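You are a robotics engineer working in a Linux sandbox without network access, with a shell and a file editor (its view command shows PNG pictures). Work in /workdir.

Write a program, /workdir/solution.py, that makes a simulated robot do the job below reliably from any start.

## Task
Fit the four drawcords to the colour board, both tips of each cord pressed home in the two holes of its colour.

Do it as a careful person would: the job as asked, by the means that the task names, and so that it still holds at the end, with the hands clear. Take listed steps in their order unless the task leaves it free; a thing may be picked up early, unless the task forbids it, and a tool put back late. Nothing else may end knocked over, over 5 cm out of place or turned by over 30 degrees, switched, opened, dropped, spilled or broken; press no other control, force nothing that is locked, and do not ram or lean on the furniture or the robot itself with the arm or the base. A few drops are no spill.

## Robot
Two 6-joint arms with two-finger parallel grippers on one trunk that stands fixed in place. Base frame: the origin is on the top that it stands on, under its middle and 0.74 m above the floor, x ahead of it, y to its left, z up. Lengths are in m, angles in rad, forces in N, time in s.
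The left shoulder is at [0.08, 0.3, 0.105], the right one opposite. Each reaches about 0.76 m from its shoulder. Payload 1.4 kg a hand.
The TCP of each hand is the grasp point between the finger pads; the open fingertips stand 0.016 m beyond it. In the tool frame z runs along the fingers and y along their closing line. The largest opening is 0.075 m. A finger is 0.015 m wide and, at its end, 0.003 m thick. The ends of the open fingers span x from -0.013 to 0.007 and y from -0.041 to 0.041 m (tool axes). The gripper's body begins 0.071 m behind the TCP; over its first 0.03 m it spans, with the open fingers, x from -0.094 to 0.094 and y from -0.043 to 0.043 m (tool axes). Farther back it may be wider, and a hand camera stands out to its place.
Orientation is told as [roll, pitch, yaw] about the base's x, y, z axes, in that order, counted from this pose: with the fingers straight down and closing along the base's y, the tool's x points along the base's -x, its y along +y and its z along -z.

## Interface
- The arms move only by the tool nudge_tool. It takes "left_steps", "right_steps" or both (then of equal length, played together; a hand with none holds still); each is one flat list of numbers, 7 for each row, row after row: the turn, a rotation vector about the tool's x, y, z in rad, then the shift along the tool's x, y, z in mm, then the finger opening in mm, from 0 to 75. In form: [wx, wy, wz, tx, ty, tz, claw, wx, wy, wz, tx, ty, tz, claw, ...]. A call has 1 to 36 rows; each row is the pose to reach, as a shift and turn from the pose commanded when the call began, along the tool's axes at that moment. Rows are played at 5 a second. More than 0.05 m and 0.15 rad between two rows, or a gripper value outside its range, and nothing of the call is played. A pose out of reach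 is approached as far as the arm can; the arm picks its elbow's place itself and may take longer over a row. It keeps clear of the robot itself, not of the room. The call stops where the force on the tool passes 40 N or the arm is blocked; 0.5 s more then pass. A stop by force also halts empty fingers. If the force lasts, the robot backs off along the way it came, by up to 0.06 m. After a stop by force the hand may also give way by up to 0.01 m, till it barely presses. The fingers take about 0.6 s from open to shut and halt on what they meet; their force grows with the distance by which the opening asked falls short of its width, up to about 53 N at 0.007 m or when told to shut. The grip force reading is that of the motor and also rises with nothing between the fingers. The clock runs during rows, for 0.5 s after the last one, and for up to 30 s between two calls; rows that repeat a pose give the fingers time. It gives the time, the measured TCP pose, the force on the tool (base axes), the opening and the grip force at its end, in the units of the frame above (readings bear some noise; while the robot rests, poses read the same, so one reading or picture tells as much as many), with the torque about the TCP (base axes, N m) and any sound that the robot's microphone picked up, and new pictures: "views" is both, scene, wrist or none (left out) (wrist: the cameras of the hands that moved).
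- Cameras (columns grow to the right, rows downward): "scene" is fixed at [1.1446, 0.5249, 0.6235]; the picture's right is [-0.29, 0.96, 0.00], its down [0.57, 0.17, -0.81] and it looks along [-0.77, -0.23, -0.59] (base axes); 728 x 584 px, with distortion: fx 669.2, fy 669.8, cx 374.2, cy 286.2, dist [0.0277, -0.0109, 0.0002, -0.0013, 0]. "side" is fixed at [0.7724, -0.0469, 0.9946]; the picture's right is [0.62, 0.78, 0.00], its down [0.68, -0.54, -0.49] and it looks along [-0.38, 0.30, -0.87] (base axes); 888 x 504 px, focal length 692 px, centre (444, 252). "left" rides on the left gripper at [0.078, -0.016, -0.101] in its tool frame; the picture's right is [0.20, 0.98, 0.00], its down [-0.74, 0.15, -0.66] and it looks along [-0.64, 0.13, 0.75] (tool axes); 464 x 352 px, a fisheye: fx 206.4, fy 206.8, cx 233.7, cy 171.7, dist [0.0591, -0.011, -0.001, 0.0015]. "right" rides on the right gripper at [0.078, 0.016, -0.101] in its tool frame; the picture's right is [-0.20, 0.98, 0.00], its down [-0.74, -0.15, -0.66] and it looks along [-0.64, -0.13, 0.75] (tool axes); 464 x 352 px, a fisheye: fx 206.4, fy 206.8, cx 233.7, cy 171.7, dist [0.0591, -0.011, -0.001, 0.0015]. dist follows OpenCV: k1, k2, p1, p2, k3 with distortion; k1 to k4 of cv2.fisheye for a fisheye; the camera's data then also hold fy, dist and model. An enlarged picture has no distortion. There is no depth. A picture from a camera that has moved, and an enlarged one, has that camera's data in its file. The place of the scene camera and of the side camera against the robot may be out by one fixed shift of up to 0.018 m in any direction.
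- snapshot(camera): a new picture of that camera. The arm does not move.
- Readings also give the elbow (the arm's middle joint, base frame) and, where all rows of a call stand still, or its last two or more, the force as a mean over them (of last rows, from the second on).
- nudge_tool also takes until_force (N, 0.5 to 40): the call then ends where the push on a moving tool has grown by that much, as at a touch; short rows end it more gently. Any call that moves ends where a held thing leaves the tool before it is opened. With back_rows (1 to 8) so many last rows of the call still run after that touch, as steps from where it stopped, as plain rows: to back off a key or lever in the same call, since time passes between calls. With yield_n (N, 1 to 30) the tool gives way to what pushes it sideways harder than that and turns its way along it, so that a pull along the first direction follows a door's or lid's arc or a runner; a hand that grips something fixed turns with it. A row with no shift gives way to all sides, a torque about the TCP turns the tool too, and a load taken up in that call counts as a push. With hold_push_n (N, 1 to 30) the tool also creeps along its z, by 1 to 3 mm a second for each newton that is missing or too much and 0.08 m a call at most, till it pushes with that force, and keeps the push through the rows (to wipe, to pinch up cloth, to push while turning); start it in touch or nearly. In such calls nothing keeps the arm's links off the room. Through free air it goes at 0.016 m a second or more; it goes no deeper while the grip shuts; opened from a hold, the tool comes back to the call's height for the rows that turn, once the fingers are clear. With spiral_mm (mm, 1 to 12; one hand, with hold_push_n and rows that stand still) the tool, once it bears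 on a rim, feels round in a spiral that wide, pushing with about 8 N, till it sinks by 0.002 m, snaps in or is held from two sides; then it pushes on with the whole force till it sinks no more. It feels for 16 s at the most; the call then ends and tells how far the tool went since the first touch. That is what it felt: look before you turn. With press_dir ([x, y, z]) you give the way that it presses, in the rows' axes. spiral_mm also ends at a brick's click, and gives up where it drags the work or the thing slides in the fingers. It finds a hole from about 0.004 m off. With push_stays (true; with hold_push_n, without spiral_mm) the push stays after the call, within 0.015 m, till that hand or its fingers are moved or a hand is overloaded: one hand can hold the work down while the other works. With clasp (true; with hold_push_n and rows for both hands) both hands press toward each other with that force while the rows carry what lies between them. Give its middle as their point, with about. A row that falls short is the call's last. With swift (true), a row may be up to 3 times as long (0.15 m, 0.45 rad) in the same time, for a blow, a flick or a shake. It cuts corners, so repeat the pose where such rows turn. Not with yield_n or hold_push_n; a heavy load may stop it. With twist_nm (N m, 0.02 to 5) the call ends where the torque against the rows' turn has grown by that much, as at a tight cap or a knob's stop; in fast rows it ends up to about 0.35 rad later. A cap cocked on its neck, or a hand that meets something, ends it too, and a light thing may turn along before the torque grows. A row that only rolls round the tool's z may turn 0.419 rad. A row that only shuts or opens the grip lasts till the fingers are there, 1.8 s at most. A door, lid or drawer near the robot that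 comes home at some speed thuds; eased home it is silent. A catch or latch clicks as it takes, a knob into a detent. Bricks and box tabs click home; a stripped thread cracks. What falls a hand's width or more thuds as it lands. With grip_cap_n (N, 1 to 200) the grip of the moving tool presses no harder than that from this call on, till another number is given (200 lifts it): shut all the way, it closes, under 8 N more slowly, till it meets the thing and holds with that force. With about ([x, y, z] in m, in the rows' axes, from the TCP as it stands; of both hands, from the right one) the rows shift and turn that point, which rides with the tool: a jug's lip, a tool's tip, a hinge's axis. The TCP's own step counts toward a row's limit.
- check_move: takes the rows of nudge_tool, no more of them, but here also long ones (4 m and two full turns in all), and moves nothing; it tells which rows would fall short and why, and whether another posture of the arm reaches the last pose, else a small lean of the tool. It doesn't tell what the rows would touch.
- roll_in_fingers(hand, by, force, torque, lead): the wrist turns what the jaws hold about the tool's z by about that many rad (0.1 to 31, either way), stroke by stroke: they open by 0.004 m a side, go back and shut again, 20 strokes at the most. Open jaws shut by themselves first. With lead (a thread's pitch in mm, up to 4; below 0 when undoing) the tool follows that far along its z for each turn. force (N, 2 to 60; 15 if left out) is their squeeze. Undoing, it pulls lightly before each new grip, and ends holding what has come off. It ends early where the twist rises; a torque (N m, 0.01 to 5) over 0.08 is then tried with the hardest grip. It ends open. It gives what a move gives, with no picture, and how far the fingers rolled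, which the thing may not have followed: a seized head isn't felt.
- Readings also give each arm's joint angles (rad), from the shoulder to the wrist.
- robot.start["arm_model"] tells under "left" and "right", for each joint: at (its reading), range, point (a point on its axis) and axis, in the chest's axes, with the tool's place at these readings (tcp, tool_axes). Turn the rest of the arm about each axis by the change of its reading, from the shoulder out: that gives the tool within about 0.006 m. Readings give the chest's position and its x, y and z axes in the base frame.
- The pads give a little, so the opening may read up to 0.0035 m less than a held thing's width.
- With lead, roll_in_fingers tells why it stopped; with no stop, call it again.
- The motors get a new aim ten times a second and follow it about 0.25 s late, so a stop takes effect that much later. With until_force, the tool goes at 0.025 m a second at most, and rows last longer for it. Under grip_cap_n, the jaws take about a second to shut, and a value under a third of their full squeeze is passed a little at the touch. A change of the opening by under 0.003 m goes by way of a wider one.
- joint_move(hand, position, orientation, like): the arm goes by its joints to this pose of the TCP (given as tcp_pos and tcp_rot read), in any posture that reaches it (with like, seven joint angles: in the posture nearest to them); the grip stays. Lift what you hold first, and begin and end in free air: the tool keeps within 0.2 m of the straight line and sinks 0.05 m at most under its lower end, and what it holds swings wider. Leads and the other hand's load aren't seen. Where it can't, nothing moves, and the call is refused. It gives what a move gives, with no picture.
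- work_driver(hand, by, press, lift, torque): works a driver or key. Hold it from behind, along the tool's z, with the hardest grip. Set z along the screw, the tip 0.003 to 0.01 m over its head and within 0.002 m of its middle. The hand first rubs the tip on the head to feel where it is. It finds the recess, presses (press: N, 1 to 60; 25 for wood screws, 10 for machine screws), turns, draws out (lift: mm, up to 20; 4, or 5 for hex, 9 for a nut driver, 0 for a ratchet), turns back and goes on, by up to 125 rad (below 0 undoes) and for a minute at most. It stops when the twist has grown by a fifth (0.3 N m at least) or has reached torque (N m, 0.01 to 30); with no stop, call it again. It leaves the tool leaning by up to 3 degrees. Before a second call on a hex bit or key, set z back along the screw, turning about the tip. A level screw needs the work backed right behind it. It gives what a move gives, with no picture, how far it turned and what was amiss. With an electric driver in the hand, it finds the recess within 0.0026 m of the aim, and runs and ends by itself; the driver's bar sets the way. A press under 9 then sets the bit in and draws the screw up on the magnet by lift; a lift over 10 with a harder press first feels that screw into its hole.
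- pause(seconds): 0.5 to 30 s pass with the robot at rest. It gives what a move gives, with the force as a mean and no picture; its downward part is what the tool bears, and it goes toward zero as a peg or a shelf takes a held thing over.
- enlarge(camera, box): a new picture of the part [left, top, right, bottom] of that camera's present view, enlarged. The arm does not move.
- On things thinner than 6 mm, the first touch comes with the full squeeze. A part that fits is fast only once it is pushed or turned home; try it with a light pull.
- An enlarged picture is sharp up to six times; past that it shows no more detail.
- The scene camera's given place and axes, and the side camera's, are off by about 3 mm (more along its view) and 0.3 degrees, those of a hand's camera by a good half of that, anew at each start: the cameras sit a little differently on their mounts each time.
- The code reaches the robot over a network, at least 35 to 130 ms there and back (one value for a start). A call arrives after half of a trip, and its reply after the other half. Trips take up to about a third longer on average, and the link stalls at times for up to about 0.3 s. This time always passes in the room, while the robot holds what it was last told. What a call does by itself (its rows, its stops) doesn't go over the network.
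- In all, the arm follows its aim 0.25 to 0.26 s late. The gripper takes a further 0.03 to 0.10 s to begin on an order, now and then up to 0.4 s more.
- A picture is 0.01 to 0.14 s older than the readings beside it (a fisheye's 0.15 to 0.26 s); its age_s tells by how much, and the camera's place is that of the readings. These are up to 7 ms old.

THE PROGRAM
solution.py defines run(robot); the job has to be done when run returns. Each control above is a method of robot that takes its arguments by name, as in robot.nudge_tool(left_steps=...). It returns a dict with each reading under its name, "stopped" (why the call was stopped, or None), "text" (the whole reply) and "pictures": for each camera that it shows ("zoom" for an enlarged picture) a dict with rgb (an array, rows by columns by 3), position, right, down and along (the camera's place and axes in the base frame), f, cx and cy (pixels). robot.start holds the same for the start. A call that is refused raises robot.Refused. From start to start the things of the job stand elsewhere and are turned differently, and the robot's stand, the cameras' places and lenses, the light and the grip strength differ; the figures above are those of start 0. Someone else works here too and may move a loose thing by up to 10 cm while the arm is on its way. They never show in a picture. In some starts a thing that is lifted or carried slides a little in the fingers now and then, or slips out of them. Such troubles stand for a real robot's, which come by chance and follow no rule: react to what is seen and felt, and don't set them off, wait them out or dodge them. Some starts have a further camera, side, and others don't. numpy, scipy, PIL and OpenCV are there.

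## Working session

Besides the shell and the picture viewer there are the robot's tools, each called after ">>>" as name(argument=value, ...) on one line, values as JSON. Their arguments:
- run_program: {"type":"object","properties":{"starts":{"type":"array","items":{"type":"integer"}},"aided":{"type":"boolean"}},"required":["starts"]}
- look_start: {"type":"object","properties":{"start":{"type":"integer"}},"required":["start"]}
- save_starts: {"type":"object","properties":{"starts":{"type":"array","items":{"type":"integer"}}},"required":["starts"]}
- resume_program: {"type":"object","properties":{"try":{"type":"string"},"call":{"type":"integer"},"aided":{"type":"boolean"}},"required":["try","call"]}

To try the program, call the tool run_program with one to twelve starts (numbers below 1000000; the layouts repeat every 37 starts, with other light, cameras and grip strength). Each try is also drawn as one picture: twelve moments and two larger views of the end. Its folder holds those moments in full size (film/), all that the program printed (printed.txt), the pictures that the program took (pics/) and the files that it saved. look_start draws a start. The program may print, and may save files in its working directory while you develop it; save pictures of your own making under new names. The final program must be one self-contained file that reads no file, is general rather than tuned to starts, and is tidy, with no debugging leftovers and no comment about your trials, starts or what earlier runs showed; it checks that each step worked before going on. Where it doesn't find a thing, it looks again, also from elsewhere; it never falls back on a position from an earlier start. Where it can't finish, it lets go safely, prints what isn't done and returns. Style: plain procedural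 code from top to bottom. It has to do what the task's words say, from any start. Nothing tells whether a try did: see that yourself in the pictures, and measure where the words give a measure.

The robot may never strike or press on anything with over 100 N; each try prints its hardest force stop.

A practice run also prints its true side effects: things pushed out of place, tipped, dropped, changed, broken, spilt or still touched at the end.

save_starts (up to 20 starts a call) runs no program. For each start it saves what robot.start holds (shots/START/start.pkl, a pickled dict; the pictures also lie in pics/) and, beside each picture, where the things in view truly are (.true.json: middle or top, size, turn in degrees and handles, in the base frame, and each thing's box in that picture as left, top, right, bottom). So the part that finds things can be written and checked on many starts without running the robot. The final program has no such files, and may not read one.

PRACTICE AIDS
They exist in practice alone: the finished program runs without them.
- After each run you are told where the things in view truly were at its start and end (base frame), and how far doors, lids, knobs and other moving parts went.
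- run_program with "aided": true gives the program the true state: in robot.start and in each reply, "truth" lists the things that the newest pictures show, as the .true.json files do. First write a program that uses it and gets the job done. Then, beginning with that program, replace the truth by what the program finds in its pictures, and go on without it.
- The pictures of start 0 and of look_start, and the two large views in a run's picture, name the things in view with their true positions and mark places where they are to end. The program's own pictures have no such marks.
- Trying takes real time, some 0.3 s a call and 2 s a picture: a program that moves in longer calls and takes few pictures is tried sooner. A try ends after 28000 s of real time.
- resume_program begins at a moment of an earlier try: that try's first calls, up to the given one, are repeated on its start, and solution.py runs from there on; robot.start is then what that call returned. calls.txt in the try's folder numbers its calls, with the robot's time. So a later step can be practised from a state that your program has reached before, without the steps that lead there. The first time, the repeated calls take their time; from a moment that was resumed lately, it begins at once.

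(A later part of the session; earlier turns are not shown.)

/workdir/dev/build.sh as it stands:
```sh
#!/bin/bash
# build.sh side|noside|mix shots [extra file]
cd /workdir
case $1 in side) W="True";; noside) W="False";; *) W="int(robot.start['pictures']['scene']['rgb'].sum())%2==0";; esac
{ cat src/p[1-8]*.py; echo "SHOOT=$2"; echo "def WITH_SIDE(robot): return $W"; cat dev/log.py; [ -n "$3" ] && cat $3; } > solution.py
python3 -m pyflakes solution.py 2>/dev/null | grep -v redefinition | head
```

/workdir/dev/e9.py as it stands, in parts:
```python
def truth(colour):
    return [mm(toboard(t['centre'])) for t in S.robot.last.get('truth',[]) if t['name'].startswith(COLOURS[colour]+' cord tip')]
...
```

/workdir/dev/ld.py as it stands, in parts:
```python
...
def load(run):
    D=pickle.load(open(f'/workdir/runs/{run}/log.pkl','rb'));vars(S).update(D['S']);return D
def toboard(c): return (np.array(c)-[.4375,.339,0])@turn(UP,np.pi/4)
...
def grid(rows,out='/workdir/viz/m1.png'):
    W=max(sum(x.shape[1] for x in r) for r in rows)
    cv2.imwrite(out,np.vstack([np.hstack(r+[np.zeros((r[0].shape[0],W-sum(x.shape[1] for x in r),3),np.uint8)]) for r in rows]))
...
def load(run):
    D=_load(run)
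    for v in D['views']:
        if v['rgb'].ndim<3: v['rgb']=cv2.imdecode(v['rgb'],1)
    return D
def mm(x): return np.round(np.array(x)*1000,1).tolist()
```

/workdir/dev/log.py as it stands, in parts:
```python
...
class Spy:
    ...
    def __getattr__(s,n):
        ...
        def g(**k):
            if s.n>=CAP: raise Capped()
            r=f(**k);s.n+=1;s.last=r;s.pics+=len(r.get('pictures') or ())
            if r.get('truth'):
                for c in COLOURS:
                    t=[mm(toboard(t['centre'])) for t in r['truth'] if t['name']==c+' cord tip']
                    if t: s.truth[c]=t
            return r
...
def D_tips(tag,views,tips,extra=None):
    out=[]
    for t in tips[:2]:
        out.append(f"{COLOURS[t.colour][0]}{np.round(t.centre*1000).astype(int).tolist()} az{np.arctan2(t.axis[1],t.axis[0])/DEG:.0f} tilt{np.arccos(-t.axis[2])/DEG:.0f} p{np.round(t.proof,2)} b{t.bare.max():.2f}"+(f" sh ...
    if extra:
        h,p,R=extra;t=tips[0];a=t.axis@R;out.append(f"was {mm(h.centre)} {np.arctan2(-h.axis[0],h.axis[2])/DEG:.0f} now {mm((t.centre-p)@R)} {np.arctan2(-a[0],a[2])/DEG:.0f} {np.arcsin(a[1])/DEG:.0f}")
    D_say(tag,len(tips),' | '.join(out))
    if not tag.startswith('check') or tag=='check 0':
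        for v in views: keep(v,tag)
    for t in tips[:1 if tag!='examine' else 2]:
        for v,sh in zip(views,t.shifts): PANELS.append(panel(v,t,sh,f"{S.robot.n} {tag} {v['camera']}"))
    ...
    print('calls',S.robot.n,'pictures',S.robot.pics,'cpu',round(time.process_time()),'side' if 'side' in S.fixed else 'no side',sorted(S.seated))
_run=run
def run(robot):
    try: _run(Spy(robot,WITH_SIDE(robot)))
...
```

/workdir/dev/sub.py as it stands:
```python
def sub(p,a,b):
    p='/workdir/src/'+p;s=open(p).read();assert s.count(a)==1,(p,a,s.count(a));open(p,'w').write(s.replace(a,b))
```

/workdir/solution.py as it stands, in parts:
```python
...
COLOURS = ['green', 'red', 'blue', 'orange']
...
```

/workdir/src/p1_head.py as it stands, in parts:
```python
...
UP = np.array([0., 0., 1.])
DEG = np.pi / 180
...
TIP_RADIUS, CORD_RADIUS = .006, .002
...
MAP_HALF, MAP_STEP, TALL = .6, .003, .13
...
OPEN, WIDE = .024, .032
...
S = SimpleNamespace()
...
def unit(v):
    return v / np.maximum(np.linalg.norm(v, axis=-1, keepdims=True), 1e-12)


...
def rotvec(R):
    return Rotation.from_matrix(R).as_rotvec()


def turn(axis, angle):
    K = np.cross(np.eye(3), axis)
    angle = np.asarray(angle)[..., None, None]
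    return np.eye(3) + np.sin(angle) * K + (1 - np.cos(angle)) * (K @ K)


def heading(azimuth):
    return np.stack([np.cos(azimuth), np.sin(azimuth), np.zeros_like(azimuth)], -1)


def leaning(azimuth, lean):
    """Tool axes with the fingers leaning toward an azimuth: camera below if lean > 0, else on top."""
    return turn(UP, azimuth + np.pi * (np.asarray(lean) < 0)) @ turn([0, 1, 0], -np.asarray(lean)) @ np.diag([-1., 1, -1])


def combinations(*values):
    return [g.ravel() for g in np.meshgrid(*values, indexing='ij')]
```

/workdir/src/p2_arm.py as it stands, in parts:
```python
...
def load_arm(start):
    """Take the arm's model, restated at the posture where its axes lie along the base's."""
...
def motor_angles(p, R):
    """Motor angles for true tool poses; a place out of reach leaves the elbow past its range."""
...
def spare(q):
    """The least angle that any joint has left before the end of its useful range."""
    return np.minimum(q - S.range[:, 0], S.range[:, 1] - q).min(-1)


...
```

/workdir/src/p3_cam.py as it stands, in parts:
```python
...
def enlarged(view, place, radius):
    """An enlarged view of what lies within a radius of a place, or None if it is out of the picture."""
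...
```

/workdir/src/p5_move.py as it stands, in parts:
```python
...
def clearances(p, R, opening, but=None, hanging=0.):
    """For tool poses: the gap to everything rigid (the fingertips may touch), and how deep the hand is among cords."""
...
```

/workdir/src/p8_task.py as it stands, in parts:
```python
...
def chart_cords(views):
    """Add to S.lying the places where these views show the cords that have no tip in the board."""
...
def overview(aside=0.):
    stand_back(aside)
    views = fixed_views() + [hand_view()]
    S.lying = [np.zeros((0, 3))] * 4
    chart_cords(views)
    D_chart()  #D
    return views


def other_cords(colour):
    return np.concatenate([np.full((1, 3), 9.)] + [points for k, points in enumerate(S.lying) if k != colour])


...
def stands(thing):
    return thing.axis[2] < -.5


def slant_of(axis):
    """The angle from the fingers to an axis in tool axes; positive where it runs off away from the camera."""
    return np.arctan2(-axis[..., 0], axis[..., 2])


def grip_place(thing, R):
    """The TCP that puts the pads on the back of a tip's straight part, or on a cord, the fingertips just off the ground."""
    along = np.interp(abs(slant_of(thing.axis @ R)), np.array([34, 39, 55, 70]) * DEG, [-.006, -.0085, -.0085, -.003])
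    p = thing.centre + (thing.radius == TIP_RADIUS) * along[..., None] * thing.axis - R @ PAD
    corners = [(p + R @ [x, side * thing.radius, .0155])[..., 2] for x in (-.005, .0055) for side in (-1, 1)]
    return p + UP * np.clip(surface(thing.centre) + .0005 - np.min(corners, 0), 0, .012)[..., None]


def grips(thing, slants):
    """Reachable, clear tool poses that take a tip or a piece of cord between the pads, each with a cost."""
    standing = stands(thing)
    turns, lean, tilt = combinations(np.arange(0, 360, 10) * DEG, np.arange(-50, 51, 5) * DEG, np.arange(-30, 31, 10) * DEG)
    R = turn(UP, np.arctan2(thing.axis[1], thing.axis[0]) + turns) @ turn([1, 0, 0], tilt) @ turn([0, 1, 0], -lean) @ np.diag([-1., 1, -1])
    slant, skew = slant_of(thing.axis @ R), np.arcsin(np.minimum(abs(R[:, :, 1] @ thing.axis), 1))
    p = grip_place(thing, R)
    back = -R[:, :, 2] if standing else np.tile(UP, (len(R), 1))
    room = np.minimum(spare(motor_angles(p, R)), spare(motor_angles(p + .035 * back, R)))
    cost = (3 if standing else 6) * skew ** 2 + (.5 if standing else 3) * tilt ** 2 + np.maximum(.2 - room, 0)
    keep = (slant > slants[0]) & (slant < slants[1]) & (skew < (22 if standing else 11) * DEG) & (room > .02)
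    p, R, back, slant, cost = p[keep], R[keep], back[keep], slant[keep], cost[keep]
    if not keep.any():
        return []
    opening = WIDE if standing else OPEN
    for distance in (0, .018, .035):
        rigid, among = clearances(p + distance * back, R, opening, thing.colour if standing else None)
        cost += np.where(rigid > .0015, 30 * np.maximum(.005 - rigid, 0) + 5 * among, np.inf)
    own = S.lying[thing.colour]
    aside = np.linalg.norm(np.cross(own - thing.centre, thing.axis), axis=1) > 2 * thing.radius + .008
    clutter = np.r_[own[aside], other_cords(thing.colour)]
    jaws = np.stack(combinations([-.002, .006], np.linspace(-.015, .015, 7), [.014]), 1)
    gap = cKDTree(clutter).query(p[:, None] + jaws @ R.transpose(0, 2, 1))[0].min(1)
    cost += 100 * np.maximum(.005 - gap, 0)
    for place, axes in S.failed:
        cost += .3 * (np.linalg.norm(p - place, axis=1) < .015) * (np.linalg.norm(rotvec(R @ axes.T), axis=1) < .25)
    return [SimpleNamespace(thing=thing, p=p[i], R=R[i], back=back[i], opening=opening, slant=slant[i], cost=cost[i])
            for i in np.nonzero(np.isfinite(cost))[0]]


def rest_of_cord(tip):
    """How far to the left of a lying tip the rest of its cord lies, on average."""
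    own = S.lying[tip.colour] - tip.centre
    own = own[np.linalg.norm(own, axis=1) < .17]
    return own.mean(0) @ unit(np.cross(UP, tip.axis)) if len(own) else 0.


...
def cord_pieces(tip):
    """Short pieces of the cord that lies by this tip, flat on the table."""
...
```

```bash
        for force in (5, 12, 18, 25):
            depth = push(held, place, R, force)
            D_pin(f'press {force}', held, hole)  #D
            if S.snapped or depth < GIVE + .0015:
                break
        if S.snapped or not still_held(held) or depth > GIVE + .0015:
            break
        bring_pin(held, place + UP * .005, R, rest=0)
    return S.snapped


def seat(held, hole, R):
    """Seat a tip that is held near its hole; looks and feels anew after a miss."""
    beside = HOLES[hole] * [1, .6, 1] - R[:, 2] * [.02, .02, 0]
    ring = heading(np.arange(6) * 60 * DEG)
    for offsets in ([0], [0, *ring * .0022], [0, *ring * .004]):
        bring_pin(held, beside + UP * .018, R, rest=0)
        if not still_held(held):
            return False
        feel_board(held, beside, R)
        look_in_hand(held)
        pose = still_held(held) and seating_pose(held, hole, R)
        if not pose:
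            return False
        R = pose.R
        D_say('seating', hole, np.round(R[:, 2], 2), round(pose.cost, 2))  #D
        if press_home(held, hole, R, offsets):
            S.seated.add(hole)
            return True
        ease()
        bring_pin(held, pin_place(held) * [1, 1, 0] + UP * (BOARD_TOP + .012), R)
    return False


def fit_first(held):
    """Seat the tip by which a cord is held, with the other left standing by its own hole."""
    hole, R = land_free_tip(held)
    if hole is None or not seat(held, hole, R):
        put_down(held)
        return False
    let_go()
    S.lying[held.colour] = np.zeros((0, 3))
    D_shot('first')  #D
    return True


def swing_to(held, place, R):
    """Take a tip whose cord is fast at the other end to a place, on the lowest arc that is clear."""
    p, before = hand()
    straight(p * [1, 1, 0] + UP * max(p[2] + .015, BOARD_TOP + .04), before, .5, 0)
    t = np.linspace(0, 1, 9)[1:, None]
    start, goal = hand()[0], hand_for(held, place, R)
    axes = rotation(rotvec(R @ before.T) * t) @ before
    for rise in (0, .015, .03, .045):
        path = within_range(motor_angles(start + (goal - start) * t + UP * rise * np.sin(np.pi * t), axes))
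        if clearances(*tool_pose(path), OPEN)[0].min() > .01:
            break
    go(path, .4, 0)


def fit_second(grip, hole):
    """Seat a cord's second tip; if that fails, it is left standing by its hole."""
    held = take(grip)
    if held is None:
        return False
    pose = seating_pose(held, hole, grip.R)
    if pose:
        swing_to(held, standing_place(hole) + UP * .02, pose.R)
        if not seat(held, hole, pose.R):
            bring_pin(held, standing_place(hole) + UP * .002, hand()[1])
    let_go()
    D_shot('second')  #D
    return hole in S.seated


def pull_out(hole):
    """Draw a seated tip out of the board again. Gives what is held, or None."""
    S.seated.remove(hole)
    grip = upright_grip(SimpleNamespace(colour=hole // 2, radius=TIP_RADIUS, centre=HOLES[hole] + UP * SHOULDER, axis=-UP), hole)
    held = grip and take(grip)
    S.popped = False
    if held:
        p, R = hand()
        straight(p + UP * .04, R, .25)
        held.side = -np.sign(HOLES[hole, 1] * R[1, 1])
        if still_held(held):
            S.popped = False
            return held
        let_go()
    if not S.popped:
        S.seated.add(hole)
    return None


# ---------------------------------------------------------------- the job

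def start_cord(colour, shift):
    """Seat a loose cord's first tip, or else bring that nearer: clear the board of another cord, or shift this one.

    Tells whether it got on; None if there is no way to.
    """
    views = overview()
    for other in range(4):
        tips = locate(other, views) if other != colour and lies_on_board(other) and S.cleared.count(other) < 3 else []
        if tips and shift_cord(tips):
            S.cleared.append(other)
            return True
    tips = locate(colour, views)
    if not tips:
        return None
    grip = first_grip(tips)
    if (shift or not grip) and shift_cord(tips):
        return True
    if not grip:
        return None
    held = take(grip)
    S.failed.append((grip.p, grip.R))
    if held is None:
        return False
    held.side = 1 if rest_of_cord(grip.thing) * np.cross(UP, grip.thing.axis) @ grip.R[:, 1] > 0 else -1
    return fit_first(held)


def fit_cord(colour):
    """Work on one cord until both its tips are in, or until no way is left.

    If the second tip cannot be had, the first is drawn out and the cord stood up anew, or every other time laid down first.
    """
    misses = restarts = 0
    for _ in range(14):
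        holes = free_holes(colour)
        if len(holes) == 2:
            got_on = start_cord(colour, misses > 1)
        elif len(holes) == 1:
            azimuths = np.array([15, -25, 60] if misses < 2 else []) * DEG
            tips = examine(colour, standing_place(holes[0]) + UP * .015, azimuths, 45 * DEG)
            grip = tips and upright_grip(tips[0], holes[0])
            if grip:
                got_on = fit_second(grip, holes[0])
            else:
                held = pull_out(holes[0] ^ 1)
                got_on = held is not None
                restarts += got_on
                if held and restarts % 2:
                    fit_first(held)
                elif held:
                    put_down(held)
        if not holes or got_on is None:
            return
        misses = 0 if got_on else misses + 1


def check_board():
    """Look at every tip that was heard to snap in; one that is seen not to be home counts as loose again."""
    stand_back()
    S.popped = False
    views = close_views(UP * .03, .11)
    for hole in sorted(S.seated) if views else []:
        S.seated.remove(hole)
        home = HOLES[hole] + UP * SHOULDER
        tip = fit_tip(views, hole // 2, home, -UP, near_to(home, -UP, .003, .05))
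        D_tips(f'check {hole}', views, [tip])  #D
        if tip.bare.max() < .3 and (tip.proof.max() < .5 or np.linalg.norm(tip.centre - home) < .005):
            S.seated.add(hole)


def run(robot):
    begin(robot)
    if not find_board() or not survey():
        print('Not done: the colour board was not found, no cord is fitted.')
        return
    # The hand leans toward the board's green end when it presses, so the far colours go first.
    for _ in range(2):
        for colour in (3, 2, 1, 0):
            fit_cord(colour)
            if S.popped:
                check_board()
        check_board()
        if len(S.seated) == len(HOLES):
            print('Done: all four cords are fitted.')
            return
    for colour, name in enumerate(COLOURS):
        if free_holes(colour):
            print(f'Not done: {len(free_holes(colour))} of the {name} cord\'s tips are not in the board.')
EOF
python3 - <<'EOF'
exec(open('/workdir/dev/sub.py').read())
sub('p7_start.py',"S.lying, S.failed = [np.zeros((0, 3))] * 4, []","S.lying, S.failed, S.cleared = [np.zeros((0, 3))] * 4, [], []")
sub('p8_task.py',"        miss = creep(hand_for(held, place + UP * height, R), R)","        creep(hand_for(held, place + UP * height, R), R)")
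s=open('/workdir/dev/log.py').read()
s=s.replace("w{np.round(t.wrong,2)} r{np.round(t.right,2)}","p{np.round(t.proof,2)} b{t.bare.max():.2f}")
s=s.replace("if not l.startswith(('left_','right_','chest','time','left joints','stops so far'))]","if l and not l.startswith(('left_','right_','chest','time','left joints','stops so far'))]")
open('/workdir/dev/log.py','w').write(s)
EOF
cat > dev/plan.py <<'EOF'
exec(open('/workdir/dev/ld.py').read())
import json
D=load('017_start0');S.calibration=np.zeros(19)
def D_say(*a): out.append(' '.join(map(str,a)))
def take(g): out.append(f'by {g.thing.radius} at {np.round(g.p*1000)} z{np.round(g.R[:,2],2)} c{g.cost:.2f}');return None
S.board=np.array([.4375,.339,0,np.pi/4]);open0=S.open_table
for s in (sys.argv[1:] or sorted(map(int,os.listdir('shots')))):
    st=pickle.load(open(f'shots/{s}/start.pkl','rb'));load_arm(st);S.seated=set();S.failed=[];S.lying=[np.zeros((0,3))]*4
    T=json.load(open(f'shots/{s}/pics/000_scene.true.json'))['things']
    views=[]
    for c in('scene','side'):
        if c in st['pictures']:
            p=dict(st['pictures'][c],camera=c,doubt=.0005);ax=turn(UP,S.board[3]);v=make_view(p,(p['position']-S.board[:3])@ax,ax.T@camera_axes(p));v=fit_to_board(v,.03,.03)
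            if v: views.append(v)
    chart_cords(views);line=f'{s} v{len(views)}'
    for c in(3,2,1,0):
        tips=[SimpleNamespace(colour=c,radius=TIP_RADIUS,centre=toboard(t['centre']),axis=heading(np.array((t['yaw']-135)*DEG))) for t in T if t['name']==COLOURS[c]+' cord tip']
        out=[]
        if not tips: line+=f' | {COLOURS[c][0]} ?';continue
        g=first_grip(tips)
        if g: line+=f' | {COLOURS[c][0]} {g.cost:.2f} {abs(rest_of_cord(g.thing))*1e3:.0f}/{max(abs(rest_of_cord(t)) for t in tips)*1e3:.0f}'
        else: ok=shift_cord(tips);line+=f' | {COLOURS[c][0]} {np.round(tips[0].centre[:2]*1000)} '+('; '.join(out) if ok else 'NO WAY')
        S.lying[c]=np.zeros((0,3));S.seated|={2*c,2*c+1}
    print(line,flush=True)
EOF
time python3 dev/plan.py
```

```text
0 v2 | o 0.49 2/44 | b [ 239. -126.] shift to [201.4, 118.0, 15.3] 53 cost 0.68; by 0.002 at [292.   0.  15.] z[ 0.67 -0.23 -0.71] c0.33 | r 0.20 23/23 | g [  65. -155.] shift to [111.9, 149.6, 16.9] 78 cost 0.77; by 0.006 at [  63. -147.   17.] z[ 0.11 -0.41 -0.91] c0.39
1 v2 | o [ -67. -155.] shift to [116.3, 149.8, 16.7] 118 cost 0.42; by 0.006 at [ -65. -152.   17.] z[-0.07 -0.16 -0.98] c0.01 | b 0.08 22/22 | r [-277.  -85.] shift to [2.0, 187.6, 16.0] 76 cost 0.73; by 0.002 at [-269.   38.   16.] z[ 0.  0. -1.] c0.23 | g [ 116. -209.] shift to [202.3, 121.5, 16.7] 34 cost 0.91; by 0.002 at [127. -70.  17.] z[ 0.46 -0.2  -0.87] c0.56
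2 v2 | o 0.08 21/21 | b 0.27 24/24 | r 0.20 22/22 | g 0.11 20/23
3 v2 | o 0.26 11/29 | b [ 187. -119.] shift to [207.1, 123.1, 15.3] 60 cost 0.68; by 0.002 at [262.  -3.  15.] z[ 0.44 -0.55 -0.71] c0.33 | r [-302. -110.] shift to [88.0, 194.7, 16.0] 91 cost 0.79; by 0.006 at [-259. -102.   16.] z[ 0.  0. -1.] c0.00 | g [  62. -186.] shift to [109.2, 149.5, 16.7] 68 cost 0.62; by 0.006 at [  57. -177.   17.] z[ 0.21 -0.45 -0.87] c0.25
5 v2 | o [-224.  -94.] shift to [-29.4, 160.4, 16.0] 109 cost 0.74; by 0.002 at [-233.   35.   16.] z[ 0.  0. -1.] c0.18 | b [ 248. -191.] NO WAY | r 0.08 22/22 | g 0.09 20/21
6 v2 | o [-110. -108.] shift to [88.0, 194.7, 16.0] 109 cost 0.79; by 0.006 at [ -68. -114.   16.] z[ 0.  0. -1.] c0.00 | b [ 252. -111.] shift to [200.7, 117.9, 15.3] 47 cost 0.68; by 0.002 at [291.  20.  15.] z[ 0.67 -0.24 -0.71] c0.33 | r 0.22 22/22 | g [  46. -150.] shift to [90.9, 163.9, 15.9] 108 cost 0.63; by 0.006 at [  91. -146.   16.] z[-0.16 -0.62 -0.77] c0.21
7 v2 | o 0.36 31/31 | b 0.09 22/22 | r 0.08 22/22 | g 0.11 20/23
8 v2 | o 0.08 21/21 | b [ 258. -102.] shift to [206.7, 122.5, 16.4] 25 cost 0.62; by 0.002 at [252.  36.  16.] z[ 0.55 -0.18 -0.82] c0.27 | r 0.08 24/24 | g [  45. -111.] shift to [115.4, 149.8, 16.9] 106 cost 0.6; by 0.006 at [  46. -107.   17.] z[-0.06 -0.25 -0.97] c0.20
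9 v2 | o 0.68 4/37 | b [ 265. -150.] shift to [200.0, 118.6, 15.3] 36 cost 0.68; by 0.002 at [278. -13.  15.] z[ 0.7  -0.12 -0.71] c0.33 | r [-305.   17.] shift to [102.9, 166.6, 16.8] 102 cost 0.64; by 0.006 at [-303.   18.   17.] z[-0.17  0.02 -0.98] c0.10 | g [  54. -150.] shift to [90.9, 163.9, 15.9] 90 cost 0.68; by 0.006 at [  53. -136.   16.] z[ 0.04 -0.64 -0.77] c0.32
10 v2 | o 0.64 2/40 | b 0.31 20/23 | r [-331.   -7.] shift to [88.0, 194.7, 16.0] 105 cost 0.78; by 0.006 at [-289.  -10.   16.] z[ 0.  0. -1.] c0.00 | g [  83. -131.] shift to [111.9, 149.6, 16.9] 84 cost 0.63; by 0.006 at [  82. -123.   17.] z[ 0.07 -0.42 -0.91] c0.25
11 v2 | o 0.10 24/24 | b 0.32 19/22 | r 0.42 27/27 | g 0.08 24/24
12 v2 | o 0.17 16/25 | b 0.23 19/23 | r [-270.  -18.] shift to [12.3, 188.8, 16.4] 95 cost 0.77; by 0.002 at [-223.   86.   16.] z[-0.    0.09 -1.  ] c0.27 | g 0.08 22/22
14 v2 | o 0.08 22/22 | b [268. -83.] shift to [207.3, 123.0, 15.3] 42 cost 0.69; by 0.002 at [304.  50.  15.] z[ 0.58 -0.4  -0.71] c0.33 | r [-266. -130.] shift to [-14.0, 172.4, 16.7] 87 cost 0.55; by 0.002 at [-251.    5.   17.] z[-0.17  0.02 -0.98] c0.19 | g [  90. -186.] shift to [109.3, 148.8, 16.7] 67 cost 0.61; by 0.006 at [  85. -177.   17.] z[ 0.29 -0.4  -0.87] c0.25
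15 v2 | o [ -53. -142.] shift to [102.1, 164.8, 16.4] 127 cost 0.46; by 0.006 at [ -52. -139.   16.] z[-0.05 -0.07 -1.  ] c0.00 | b [248. -16.] shift to [-32.2, 178.5, 14.7] 112 cost 0.87; by 0.002 at [313. 106.  15.] z[ 0.46 -0.61 -0.64] c0.51 | r 0.08 21/21 | g 0.31 21/21
16 v2 | o 0.18 24/24 | b [ 256. -204.] shift to [-15.0, 172.9, 15.9] 54 cost 0.8; by 0.002 at [195. -82.  16.] z[ 0.63 -0.11 -0.77] c0.44 | r [-308.  -58.] shift to [14.6, 191.1, 16.0] 79 cost 0.77; by 0.002 at [-288.   53.   16.] z[ 0.  0. -1.] c0.28 | g 0.35 20/23
17 v2 | o [-262.  -62.] shift to [-5.5, 160.4, 16.0] 109 cost 0.9; by 0.002 at [-278.   44.   16.] z[ 0.  0. -1.] c0.27 | b [ 268. -160.] NO WAY | r [-278. -134.] shift to [73.0, 194.7, 16.0] 90 cost 0.94; by 0.006 at [-278. -132.   16.] z[ 0.  0. -1.] c0.00 | g 0.13 24/24
18 v2 | o 0.41 32/32 | b 0.08 22/22 | r 0.25 21/21 | g [  72. -209.] shift to [91.0, 162.9, 15.9] 78 cost 0.66; by 0.006 at [  67. -196.   16.] z[ 0.28 -0.58 -0.77] c0.30
19 v2 | o 0.15 18/24 | b [234. -67.] shift to [163.1, 143.0, 14.7] 85 cost 0.89; by 0.002 at [308.  46.  15.] z[ 0.67 -0.37 -0.64] c0.36 | r [-322.  -84.] shift to [-165.3, 89.5, 16.8] -60 cost 1.51; by 0.006 at [-284.  -66.   17.] z[-0.11  0.23 -0.97] c0.05 | g 0.31 19/24
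20 v2 | o 0.40 22/22 | b [258. -63.] shift to [203.5, 121.1, 15.3] 51 cost 0.71; by 0.002 at [310.  65.  15.] z[ 0.59 -0.39 -0.71] c0.36 | r 0.40 22/22 | g [ 106. -117.] shift to [111.9, 149.6, 16.9] 69 cost 0.67; by 0.006 at [ 102. -110.   17.] z[ 0.17 -0.39 -0.91] c0.29
21 v2 | o 0.17 33/33 | b [ 140. -179.] shift to [90.9, 163.9, 15.9] 60 cost 0.5; by 0.006 at [ 132. -167.   16.] z[ 0.36 -0.53 -0.77] c0.14 | r 0.08 24/24 | g 0.20 20/23
22 v2 | o 0.16 19/23 | b [259. -88.] shift to [-16.9, 166.4, 15.3] 96 cost 0.74; by 0.002 at [289.  47.  15.] z[ 0.62 -0.34 -0.71] c0.33 | r [-261.  -10.] shift to [2.4, 189.4, 16.4] 110 cost 0.76; by 0.002 at [-184.   88.   16.] z[ 0.    0.09 -1.  ] c0.23 | g 0.13 18/23
23 v2 | o 0.68 6/48 | b [272. -65.] shift to [195.1, 144.9, 15.9] 40 cost 0.78; by 0.002 at [288.  71.  16.] z[ 0.64 -0.02 -0.77] c0.30 | r 0.08 25/25 | g 0.26 25/25
24 v2 | o [-221.  -68.] shift to [-31.9, 178.2, 16.4] 75 cost 0.72; by 0.002 at [-243.   68.   16.] z[ 0.09  0.01 -1.  ] c0.36 | b [ 169. -205.] shift to [-31.7, 198.8, 15.9] 96 cost 0.66; by 0.002 at [218. -73.  16.] z[ 0.5  -0.4  -0.77] c0.30 | r [-278.    6.] shift to [88.0, 194.7, 16.0] 81 cost 0.78; by 0.006 at [-278.    8.   16.] z[ 0.  0. -1.] c0.00 | g 0.39 15/27
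25 v2 | o 0.63 12/49 | b [234.  29.] shift to [203.7, 120.6, 16.4] 46 cost 0.77; by 0.002 at [275. 160.  16.] z[ 0.52 -0.23 -0.82] c0.42 | r 0.08 25/25 | g [  19. -135.] shift to [126.8, 134.8, 16.9] 93 cost 0.67; by 0.006 at [  61. -129.   17.] z[-0.01 -0.42 -0.91] c0.23
26 v2 | o 0.29 17/25 | b 0.26 41/41 | r 0.11 23/23 | g 0.08 22/22
27 v2 | o [-227. -104.] shift to [114.5, 149.7, 16.9] 88 cost 0.42; by 0.006 at [-227.  -99.   17.] z[ 0.03 -0.34 -0.94] c0.03 | b 0.09 21/21 | r 0.10 21/21 | g 0.26 22/22
28 v2 | o 0.19 29/29 | b [ 236. -181.] NO WAY | r 0.43 21/21 | g 0.40 19/23
29 v2 | o 0.34 7/33 | b [225. -21.] shift to [181.6, 109.4, 15.3] 69 cost 0.77; by 0.002 at [301.  86.  15.] z[ 0.68 -0.19 -0.71] c0.33 | r 0.11 24/24 | g [  41. -151.] shift to [124.2, 134.7, 16.7] 83 cost 0.71; by 0.006 at [  81. -135.   17.] z[ 0.07 -0.5  -0.87] c0.27
30 v2 | o 0.08 22/22 | b [261. -19.] shift to [199.2, 116.7, 14.7] 64 cost 0.79; by 0.002 at [335.  95.  15.] z[ 0.67 -0.37 -0.64] c0.44 | r [-289.  -41.] shift to [16.4, 153.2, 16.0] 99 cost 0.74; by 0.002 at [-286.   49.   16.] z[ 0.  0. -1.] c0.34 | g 0.08 22/22
31 v2 | o [ -95. -144.] shift to [87.2, 165.5, 16.4] 103 cost 0.65; by 0.006 at [ -94. -141.   16.] z[-0.04 -0.08 -1.  ] c0.00 | b 0.12 24/24 | r [-326.  -12.] shift to [88.0, 194.7, 16.0] 107 cost 0.78; by 0.006 at [-284.  -16.   16.] z[ 0.  0. -1.] c0.00 | g 0.30 20/23
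32 v2 | o 0.09 24/24 | b [ 224. -149.] shift to [-47.9, 205.6, 15.9] 108 cost 1.07; by 0.002 at [261. -16.  16.] z[ 0.56 -0.32 -0.77] c0.31 | r [-261.  -10.] shift to [73.0, 194.7, 16.0] 80 cost 0.95; by 0.006 at [-262.   -8.   16.] z[ 0.  0. -1.] c0.00 | g 0.13 24/24
33 v2 | o 0.09 21/22 | b 0.08 23/23 | r [-299.  -26.] shift to [102.9, 166.6, 16.8] 78 cost 0.64; by 0.006 at [-298.  -23.   17.] z[-0.17 -0.05 -0.98] c0.10 | g 0.39 15/27
34 v2 | o 0.30 11/32 | b [ 227. -176.] NO WAY | r 0.08 23/23 | g 0.31 18/24
35 v2 | o 0.40 18/24 | b [ 203. -194.] shift to [198.1, 124.5, 14.7] 23 cost 0.83; by 0.002 at [212. -63.  15.] z[ 0.72  0.25 -0.64] c0.36 | r [-284. -139.] shift to [88.0, 194.7, 16.0] 70 cost 0.78; by 0.006 at [-285. -137.   16.] z[ 0.  0. -1.] c0.00 | g [152. -95.] shift to [109.2, 149.5, 16.7] 60 cost 0.63; by 0.006 at [146. -86.  17.] z[ 0.27 -0.42 -0.87] c0.27
36 v2 | o 0.68 6/47 | b [ 239. -187.] shift to [200.3, 117.8, 14.7] 47 cost 0.71; by 0.002 at [278. -56.  15.] z[ 0.72 -0.27 -0.64] c0.36 | r [-266.   -6.] shift to [88.0, 194.7, 16.0] 69 cost 0.78; by 0.006 at [-266.   -4.   16.] z[ 0.  0. -1.] c0.00 | g [  68. -191.] shift to [109.2, 149.5, 16.7] 88 cost 0.86; by 0.006 at [  67. -181.   17.] z[ 0.04 -0.5  -0.87] c0.50
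41 v2 | o [-262.  -34.] shift to [16.8, 155.9, 16.0] 84 cost 0.73; by 0.002 at [-280.   53.   16.] z[ 0.  0. -1.] c0.34 | b [ 233. -117.] shift to [171.7, 153.4, 14.7] 75 cost 0.89; by 0.002 at [299.   2.  15.] z[ 0.61 -0.47 -0.64] c0.36 | r 0.18 25/25 | g 0.26 18/18
50 v2 | o [-228. -117.] shift to [-20.7, 157.4, 16.0] 66 cost 0.55; by 0.002 at [-285.   -5.   16.] z[ 0.  0. -1.] c0.19 | b [ 237. -113.] shift to [203.1, 120.0, 16.4] 36 cost 0.64; by 0.002 at [253.  23.  16.] z[ 0.56 -0.13 -0.82] c0.29 | r 0.08 30/30 | g 0.31 19/23
real	2m6.789s
user	1m57.611s
sys	0m6.861s
```

```bash
cd /workdir; cat > /tmp/dbg.py <<'EOF'
src=open('/workdir/dev/plan.py').read()
src=src.replace("        S.lying[c]=np.zeros((0,3));S.seated","""        if c==2:
            P=cord_pieces(tips[0]);print('pieces',[(np.round(p.centre[:2]*1000).tolist(),len(grips(p,(30*DEG,150*DEG))),len(grips(p,(-150*DEG,-30*DEG)))) for p in P],[round(np.arctan2(t.axis[1],t.axis[0])/DEG) for t in tips])
            im=np.dstack([np.where(S.heights>.1,80,np.where(S.heights>0,200,255))]*3).astype(np.uint8)
            for k,col in enumerate([(0,160,0),(0,0,255),(255,0,0),(0,140,255)]):
                i=np.rint((S.lying[k][:,:2]+MAP_HALF)/MAP_STEP).astype(int);im[i[:,0],i[:,1]]=col
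            IM.append(cv2.resize(im[60:340,100:320].transpose(1,0,2)[::-1],None,fx=2,fy=2,interpolation=0))
        S.lying[c]=np.zeros((0,3));S.seated""")
IM=[]
exec(src)
grid([IM[:2],IM[2:]])
EOF
python3 /tmp/dbg.py 5 17 28 34 | cut -c1-700
```

```text
pieces [([265.0, -137.0], 0, 0), ([269.0, -119.0], 0, 0), ([272.0, -107.0], 0, 0), ([276.0, -91.0], 0, 0), ([283.0, -79.0], 0, 0), ([294.0, -70.0], 0, 0), ([299.0, -172.0], 0, 0), ([303.0, -159.0], 0, 0), ([307.0, -69.0], 0, 0), ([309.0, -147.0], 0, 0), ([313.0, -136.0], 0, 0), ([318.0, -122.0], 0, 0), ([317.0, -75.0], 0, 0), ([321.0, -108.0], 0, 0), ([322.0, -97.0], 0, 0)] [-108, -108]
5 v2 | o [-224.  -94.] shift to [-29.4, 160.4, 16.0] 109 cost 0.74; by 0.002 at [-233.   35.   16.] z[ 0.  0. -1.] c0.18 | b [ 248. -191.] NO WAY | r 0.08 22/22 | g 0.09 20/21
pieces [([297.0, -63.0], 0, 0), ([319.0, -138.0], 0, 0), ([325.0, -126.0], 0, 0), ([333.0, -106.0], 0, 0), ([338.0, -92.0], 0, 0), ([342.0, -78.0], 0, 0), ([342.0, -47.0], 0, 0), ([344.0, -58.0], 0, 0)] [-109, -109]
17 v2 | o [-262.  -62.] shift to [-5.5, 160.4, 16.0] 109 cost 0.9; by 0.002 at [-278.   44.   16.] z[ 0.  0. -1.] c0.27 | b [ 268. -160.] NO WAY | r [-278. -134.] shift to [73.0, 194.7, 16.0] 90 cost 0.94; by 0.006 at [-278. -132.   16.] z[ 0.  0. -1.] c0.00 | g 0.13 24/24
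pieces [([261.0, -126.0], 0, 0), ([267.0, -113.0], 0, 0), ([272.0, -99.0], 0, 0), ([277.0, -87.0], 0, 0), ([286.0, -76.0], 0, 0), ([289.0, -166.0], 0, 0), ([295.0, -68.0], 0, 0), ([298.0, -152.0], 0, 0), ([304.0, -142.0], 0, 0), ([311.0, -67.0], 0, 0), ([311.0, -129.0], 0, 0), ([317.0, -117.0], 0, 0), ([324.0, -92.0], 0, 0), ([323.0, -78.0], 0, 0)] [-116, -116]
28 v2 | o 0.19 29/29 | b [ 236. -181.] NO WAY | r 0.43 21/21 | g 0.40 19/23
pieces [] [-86, -86]
34 v2 | o 0.30 11/32 | b [ 227. -176.] NO WAY | r 0.08 23/23 | g 0.31 18/24
```

View /workdir/viz/m1.png

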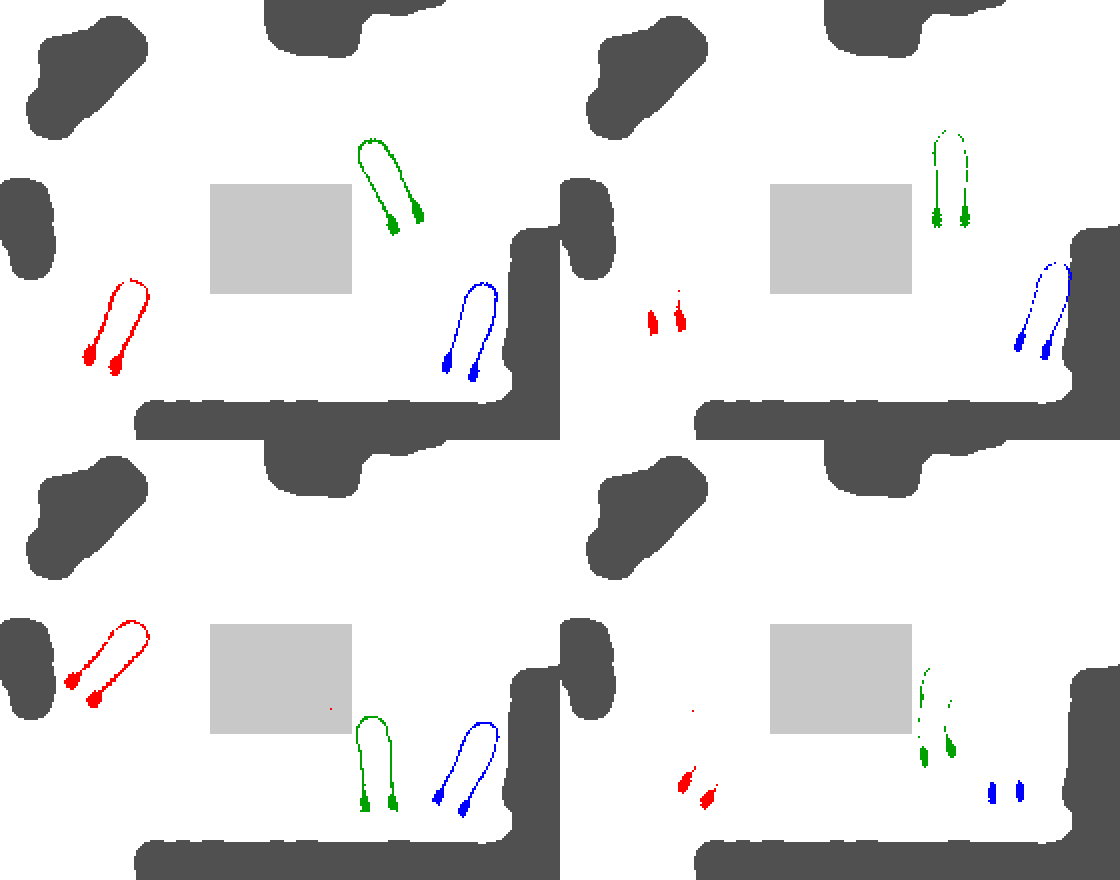

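```bash
cd /workdir; cat > /tmp/r.py <<'EOF'
exec(open('/workdir/dev/ld.py').read())
D=load('017_start0');S.calibration=np.zeros(19);S.board=np.array([.4375,.339,0,np.pi/4]);S.seated=set()
for s in (0,5,17,28,34):
    st=pickle.load(open(f'shots/{s}/start.pkl','rb'));load_arm(st)
    foot=toboard(S.point[0]);print(s,mm(foot),st['chest position'])
print(S.range.T)
out=-28*DEG
for lean in (30,40,45,50,55,60,70):
    r=np.arange(.5,.8,.001);p=foot*[1,1,0]+heading(np.array(out))*r[:,None]+UP*.014;R=leaning(out+0*r,lean*DEG+0*r);q=motor_angles(p,R)
    res=[]
    for el in (.61,.45,.3):
        ok=(q[:,2]>el)&(q[:,1]<2.03)
        res.append((round(r[ok].max()*1000),q[ok][-1].round(2)[1:4].tolist()))
    S.heights=S.heights*0
    print(lean,res,mm(clearances(p[:1],R[:1],OPEN)[0]))
import json
rs=[]
for s in sorted(map(int,os.listdir('shots'))):
    T=json.load(open(f'shots/{s}/pics/000_scene.true.json'))['things']
    for t in T:
        if t['name']=='blue drawcord':
            c=np.array([toboard(x) for x in t['corners']]);rs.append((s,round(np.linalg.norm((c-foot)[:,:2],axis=1).min()*1000)))
print(rs)
EOF
python3 /tmp/r.py
```

```text
0 [-294.7, 239.4, 64.1] [-0.0001, -0.0001, 0.105]
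5 [-294.2, 239.4, 64.1] [0.0002, 0.0002, 0.105]
17 [-294.6, 239.4, 64.3] [-0.0001, -0.0, 0.1052]
28 [-294.4, 239.6, 64.1] [-0.0001, 0.0002, 0.105]
34 [-294.6, 239.3, 64.1] [-0.0, -0.0001, 0.105]
[[-0.7331 -0.5859  0.5949 -1.5159  0.2849 -2.0395]
 [ 1.1694  2.0395  2.5543  1.5159  2.8567  2.0395]]
30 [(590, [1.11, 0.61, 0.89]), (596, [1.19, 0.46, 0.97]), (599, [1.27, 0.3, 1.05])] [-3.4]
40 [(633, [1.14, 0.62, 0.68]), (639, [1.22, 0.47, 0.75]), (642, [1.29, 0.34, 0.82])] [-2.8]
45 [(654, [1.17, 0.62, 0.57]), (660, [1.25, 0.46, 0.65]), (663, [1.32, 0.3, 0.73])] [-2.3]
50 [(673, [1.19, 0.63, 0.45]), (680, [1.28, 0.45, 0.54]), (682, [1.32, 0.36, 0.59])] [4.4]
55 [(692, [1.22, 0.62, 0.34]), (698, [1.3, 0.46, 0.42]), (701, [1.38, 0.3, 0.5])] [-8.4]
60 [(709, [1.26, 0.61, 0.23]), (715, [1.33, 0.46, 0.3]), (717, [1.38, 0.37, 0.35])] [-21.1]
70 [(737, [1.32, 0.62, -0.02]), (743, [1.4, 0.46, 0.06]), (745, [1.44, 0.37, 0.11])] [-45.5]
[(0, 623), (1, 514), (2, 553), (3, 586), (5, 665), (6, 616), (7, 499), (8, 570), (9, 618), (10, 552), (11, 533), (12, 531), (14, 610), (15, 597), (16, 580), (17, 670), (18, 529), (19, 610), (20, 611), (21, 495), (22, 596), (23, 595), (24, 587), (25, 558), (26, 579), (27, 512), (28, 664), (29, 583), (30, 614), (31, 469), (32, 598), (33, 500), (34, 590), (35, 588), (36, 636), (41, 624), (50, 576)]
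```

```bash
cd /workdir; cat > /tmp/ed3.py <<'EOF'
exec(open('/workdir/dev/sub.py').read())
s=open('/workdir/src/p8_task.py').read()
a=s.index('def grips(');b=s.index('def rest_of_cord')
s=s[:a]+'''def grips(thing, slants):
    """Reachable, clear tool poses that take a tip or a piece of cord between the pads, each with a cost."""
    standing, limp = stands(thing), thing.radius == CORD_RADIUS
    most_skew, opening = (22, WIDE) if standing else (62, WIDE) if limp else (11, OPEN)
    turns, lean, tilt = combinations(np.arange(0, 360, 10) * DEG, np.arange(-50, 51, 5) * DEG, np.arange(-30, 31, 10) * DEG)
    R = turn(UP, np.arctan2(thing.axis[1], thing.axis[0]) + turns) @ turn([1, 0, 0], tilt) @ turn([0, 1, 0], -lean) @ np.diag([-1., 1, -1])
    slant, skew = slant_of(thing.axis @ R), np.arcsin(np.minimum(abs(R[:, :, 1] @ thing.axis), 1))
    p = grip_place(thing, R)
    back = unit(UP * (not standing) - R[:, :, 2] * (standing or limp))
    room = np.minimum(spare(motor_angles(p, R)), spare(motor_angles(p + .035 * back, R)))
    cost = (3 if standing else .5 if limp else 6) * skew ** 2 + (.5 if standing else 3) * tilt ** 2 + np.maximum(.2 - room, 0)
    keep = (slant > slants[0]) & (slant < slants[1]) & (skew < most_skew * DEG) & (room > .01)
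    p, R, back, slant, cost = p[keep], R[keep], back[keep], slant[keep], cost[keep]
    if not keep.any():
        return []
    for distance in (0, .018, .035):
        rigid, among = clearances(p + distance * back, R, opening, thing.colour if standing else None)
        cost += np.where(rigid > .0015, 30 * np.maximum(.005 - rigid, 0) + 5 * among, np.inf)
    own = S.lying[thing.colour]
    aside = np.linalg.norm(np.cross(own - thing.centre, thing.axis), axis=1) > 2 * thing.radius + .008
    for clutter, across in ((own[aside | limp], [-1, 1]), (other_cords(thing.colour), np.linspace(-1, 1, 7))):
        jaws = np.stack(combinations([-.002, .006], np.multiply(across, opening / 2 + .002), [.014]), 1)
        gap = cKDTree(clutter).query(p[:, None] + jaws @ R.transpose(0, 2, 1))[0].min(1)
        cost += 100 * np.maximum(.005 - gap, 0)
    for place, axes in S.failed:
        cost += .3 * (np.linalg.norm(p - place, axis=1) < .015) * (np.linalg.norm(rotvec(R @ axes.T), axis=1) < .25)
    return [SimpleNamespace(thing=thing, p=p[i], R=R[i], back=back[i], opening=opening, slant=slant[i], cost=cost[i])
            for i in np.nonzero(np.isfinite(cost))[0]]


'''+s[b:]
open('/workdir/src/p8_task.py','w').write(s)
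sub('p8_task.py','''    S.lying = [np.zeros((0, 3))] * 4
    chart_cords(views)
''','''    tiles = [enlarged(view, np.array([*xy, 0]), .16) for view in views[:-1] for xy in ((-.22, -.05), (0, -.06), (.22, -.05), (.07, .16))]
    S.lying = [np.zeros((0, 3))] * 4
    chart_cords([tile for tile in tiles if tile] + views[-1:])
''')
EOF
python3 /tmp/ed3.py; python3 /tmp/dbg.py 5 17 28 36 | cut -c1-600; cat runs/017_start0/pics/$(ls runs/017_start0/pics | grep zoom.json | head -1)
```

```text
pieces [([265.0, -137.0], 0, 1), ([269.0, -119.0], 2, 0), ([272.0, -107.0], 0, 2), ([276.0, -91.0], 2, 0), ([283.0, -79.0], 0, 1), ([294.0, -70.0], 0, 4), ([299.0, -172.0], 0, 0), ([303.0, -159.0], 0, 0), ([307.0, -69.0], 0, 3), ([309.0, -147.0], 0, 0), ([313.0, -136.0], 0, 0), ([318.0, -122.0], 0, 0), ([317.0, -75.0], 0, 0), ([321.0, -108.0], 0, 0), ([322.0, -97.0], 0, 0)] [-108, -108]
5 v2 | o [-224.  -94.] shift to [-29.4, 160.4, 16.0] 109 cost 0.74; by 0.002 at [-233.   35.   16.] z[ 0.  0. -1.] c0.18 | b [ 248. -191.] shift to [218.1, 185.6, 14.7] 45 cost 1.36; by 0.002 at [301. -66.  15.] z[ 0.72 -0.27 -0.64] c0.48 | r 0.08 22/22 | g 0.09 20/21
pieces [([297.0, -63.0], 0, 1), ([319.0, -138.0], 0, 0), ([325.0, -126.0], 0, 0), ([333.0, -106.0], 0, 0), ([338.0, -92.0], 0, 0), ([342.0, -78.0], 0, 0), ([342.0, -47.0], 0, 0), ([344.0, -58.0], 0, 0)] [-109, -109]
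17 v2 | o [-262.  -62.] shift to [-20.7, 156.8, 16.4] 109 cost 0.85; by 0.002 at [-277.   60.   16.] z[ 0.01  0.09 -1.  ] c0.22 | b [ 268. -160.] shift to [-11.4, 180.6, 14.7] 120 cost 1.89; by 0.002 at [292. -57.  15.] z[ 0.47 -0.6  -0.64] c1.18 | r [-278. -134.] shift to [73.0, 194.7, 16.0] 90 cost 0.94; by 0.006 at [-278. -132.   16.] z[ 0.  0. -1.] c0.00 | g 0.13 24/24
pieces [([261.0, -126.0], 0, 1), ([267.0, -113.0], 0, 1), ([272.0, -99.0], 1, 0), ([277.0, -87.0], 0, 1), ([286.0, -76.0], 2, 0), ([289.0, -166.0], 0, 0), ([295.0, -68.0], 0, 4), ([298.0, -152.0], 0, 0), ([304.0, -142.0], 0, 0), ([311.0, -67.0], 0, 2), ([311.0, -129.0], 0, 0), ([317.0, -117.0], 0, 0), ([324.0, -92.0], 0, 0), ([323.0, -78.0], 0, 0)] [-116, -116]
28 v2 | o 0.19 29/29 | b [ 236. -181.] shift to [197.6, 113.7, 14.7] 63 cost 0.89; by 0.002 at [304. -65.  15.] z[ 0.7  -0.31 -0.64] c0.53 | r 0.43 21/21 | g 0.40 19/23
pieces [([248.0, -127.0], 0, 4), ([249.0, -114.0], 0, 5), ([250.0, -102.0], 0, 5), ([253.0, -88.0], 0, 8), ([256.0, -75.0], 5, 1), ([262.0, -64.0], 0, 4), ([273.0, -58.0], 0, 11), ([286.0, -157.0], 0, 0), ([285.0, -58.0], 0, 11), ([290.0, -144.0], 0, 0), ([293.0, -133.0], 0, 0), ([296.0, -121.0], 0, 0), ([299.0, -108.0], 0, 0), ([299.0, -85.0], 0, 2), ([298.0, -74.0], 0, 4)] [-100, -100]
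36 v2 | o 0.68 6/47 | b [ 239. -187.] shift to [200.3, 117.8, 14.7] 47 cost 0.71; by 0.002 at [278. -56.  15.] z[ 0.72 -0.27 -0.64] c0.36 | r [-266.   -6.] shift to [88.0, 194.7, 16.0] 69 cost 0.78; by 0.006 at [-266.   -4.   16.] z[ 0.  0. -1.] c0.00 | g [  68. -191.] shift to [109.2, 149.5, 16.7] 88 cost 0.86; by 0.006 at [  67. -181.   17.] z[ 0.04 -0.5  -0.87] c0.50
{"position": [1.1446, 0.5249, 0.6235], "right": [-0.2887, 0.9574, 0.0], "down": [0.5675, 0.1711, -0.8054], "along": [-0.7711, -0.2325, -0.5927], "f": 2496.8, "cx": 290.0, "cy": 164.5, "age_s": 0.036}
```

```bash
cd /workdir; python3 - <<'EOF'
s=open('dev/log.py').read()
s=s.replace("t=[mm(toboard(t['centre'])) for t in r['truth'] if t['name']==c+' cord tip']","t=[np.r_[toboard(t['centre'])*1000,t.get('tilt',-1)] for t in r['truth'] if t['name']==c+' cord tip']")
s=s.replace("""+(f" sh{mm(t.shifts[-1])}" if tag in('again',) else ''))""","""+terr(t))""")
s=s.replace("def D_say(*a):","""def terr(t):
    T=S.robot.truth.get(COLOURS[t.colour])
    if not T: return ''
    g=min(T,key=lambda g:np.linalg.norm(g[:3]-t.centre*1000));return f" e{np.round(t.centre*1000-g[:3]).astype(int).tolist()}/{g[3]:.0f}"
def D_say(*a):""")
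s=s.replace("CAP=600","CAP=750")
s=s.replace("    D_say(tag,len(tips),' | '.join(out))","    D_say(tag,len(tips),' | '.join(out),[np.round(g).astype(int).tolist() for g in S.robot.truth.get(COLOURS[S.cur],[])] if not tips else '')")
s=s.replace("_run=run\n","""_fit_cord=fit_cord
def fit_cord(c):
    S.cur=c;D_say('=====',COLOURS[c]);_fit_cord(c);D_say('seated',sorted(S.seated))
_run=run
""")
open('dev/log.py','w').write(s)
EOF
dev/build.sh mix 1; python3 -c "import ast;ast.parse(open('solution.py').read())"
```

```text
(no output)
```

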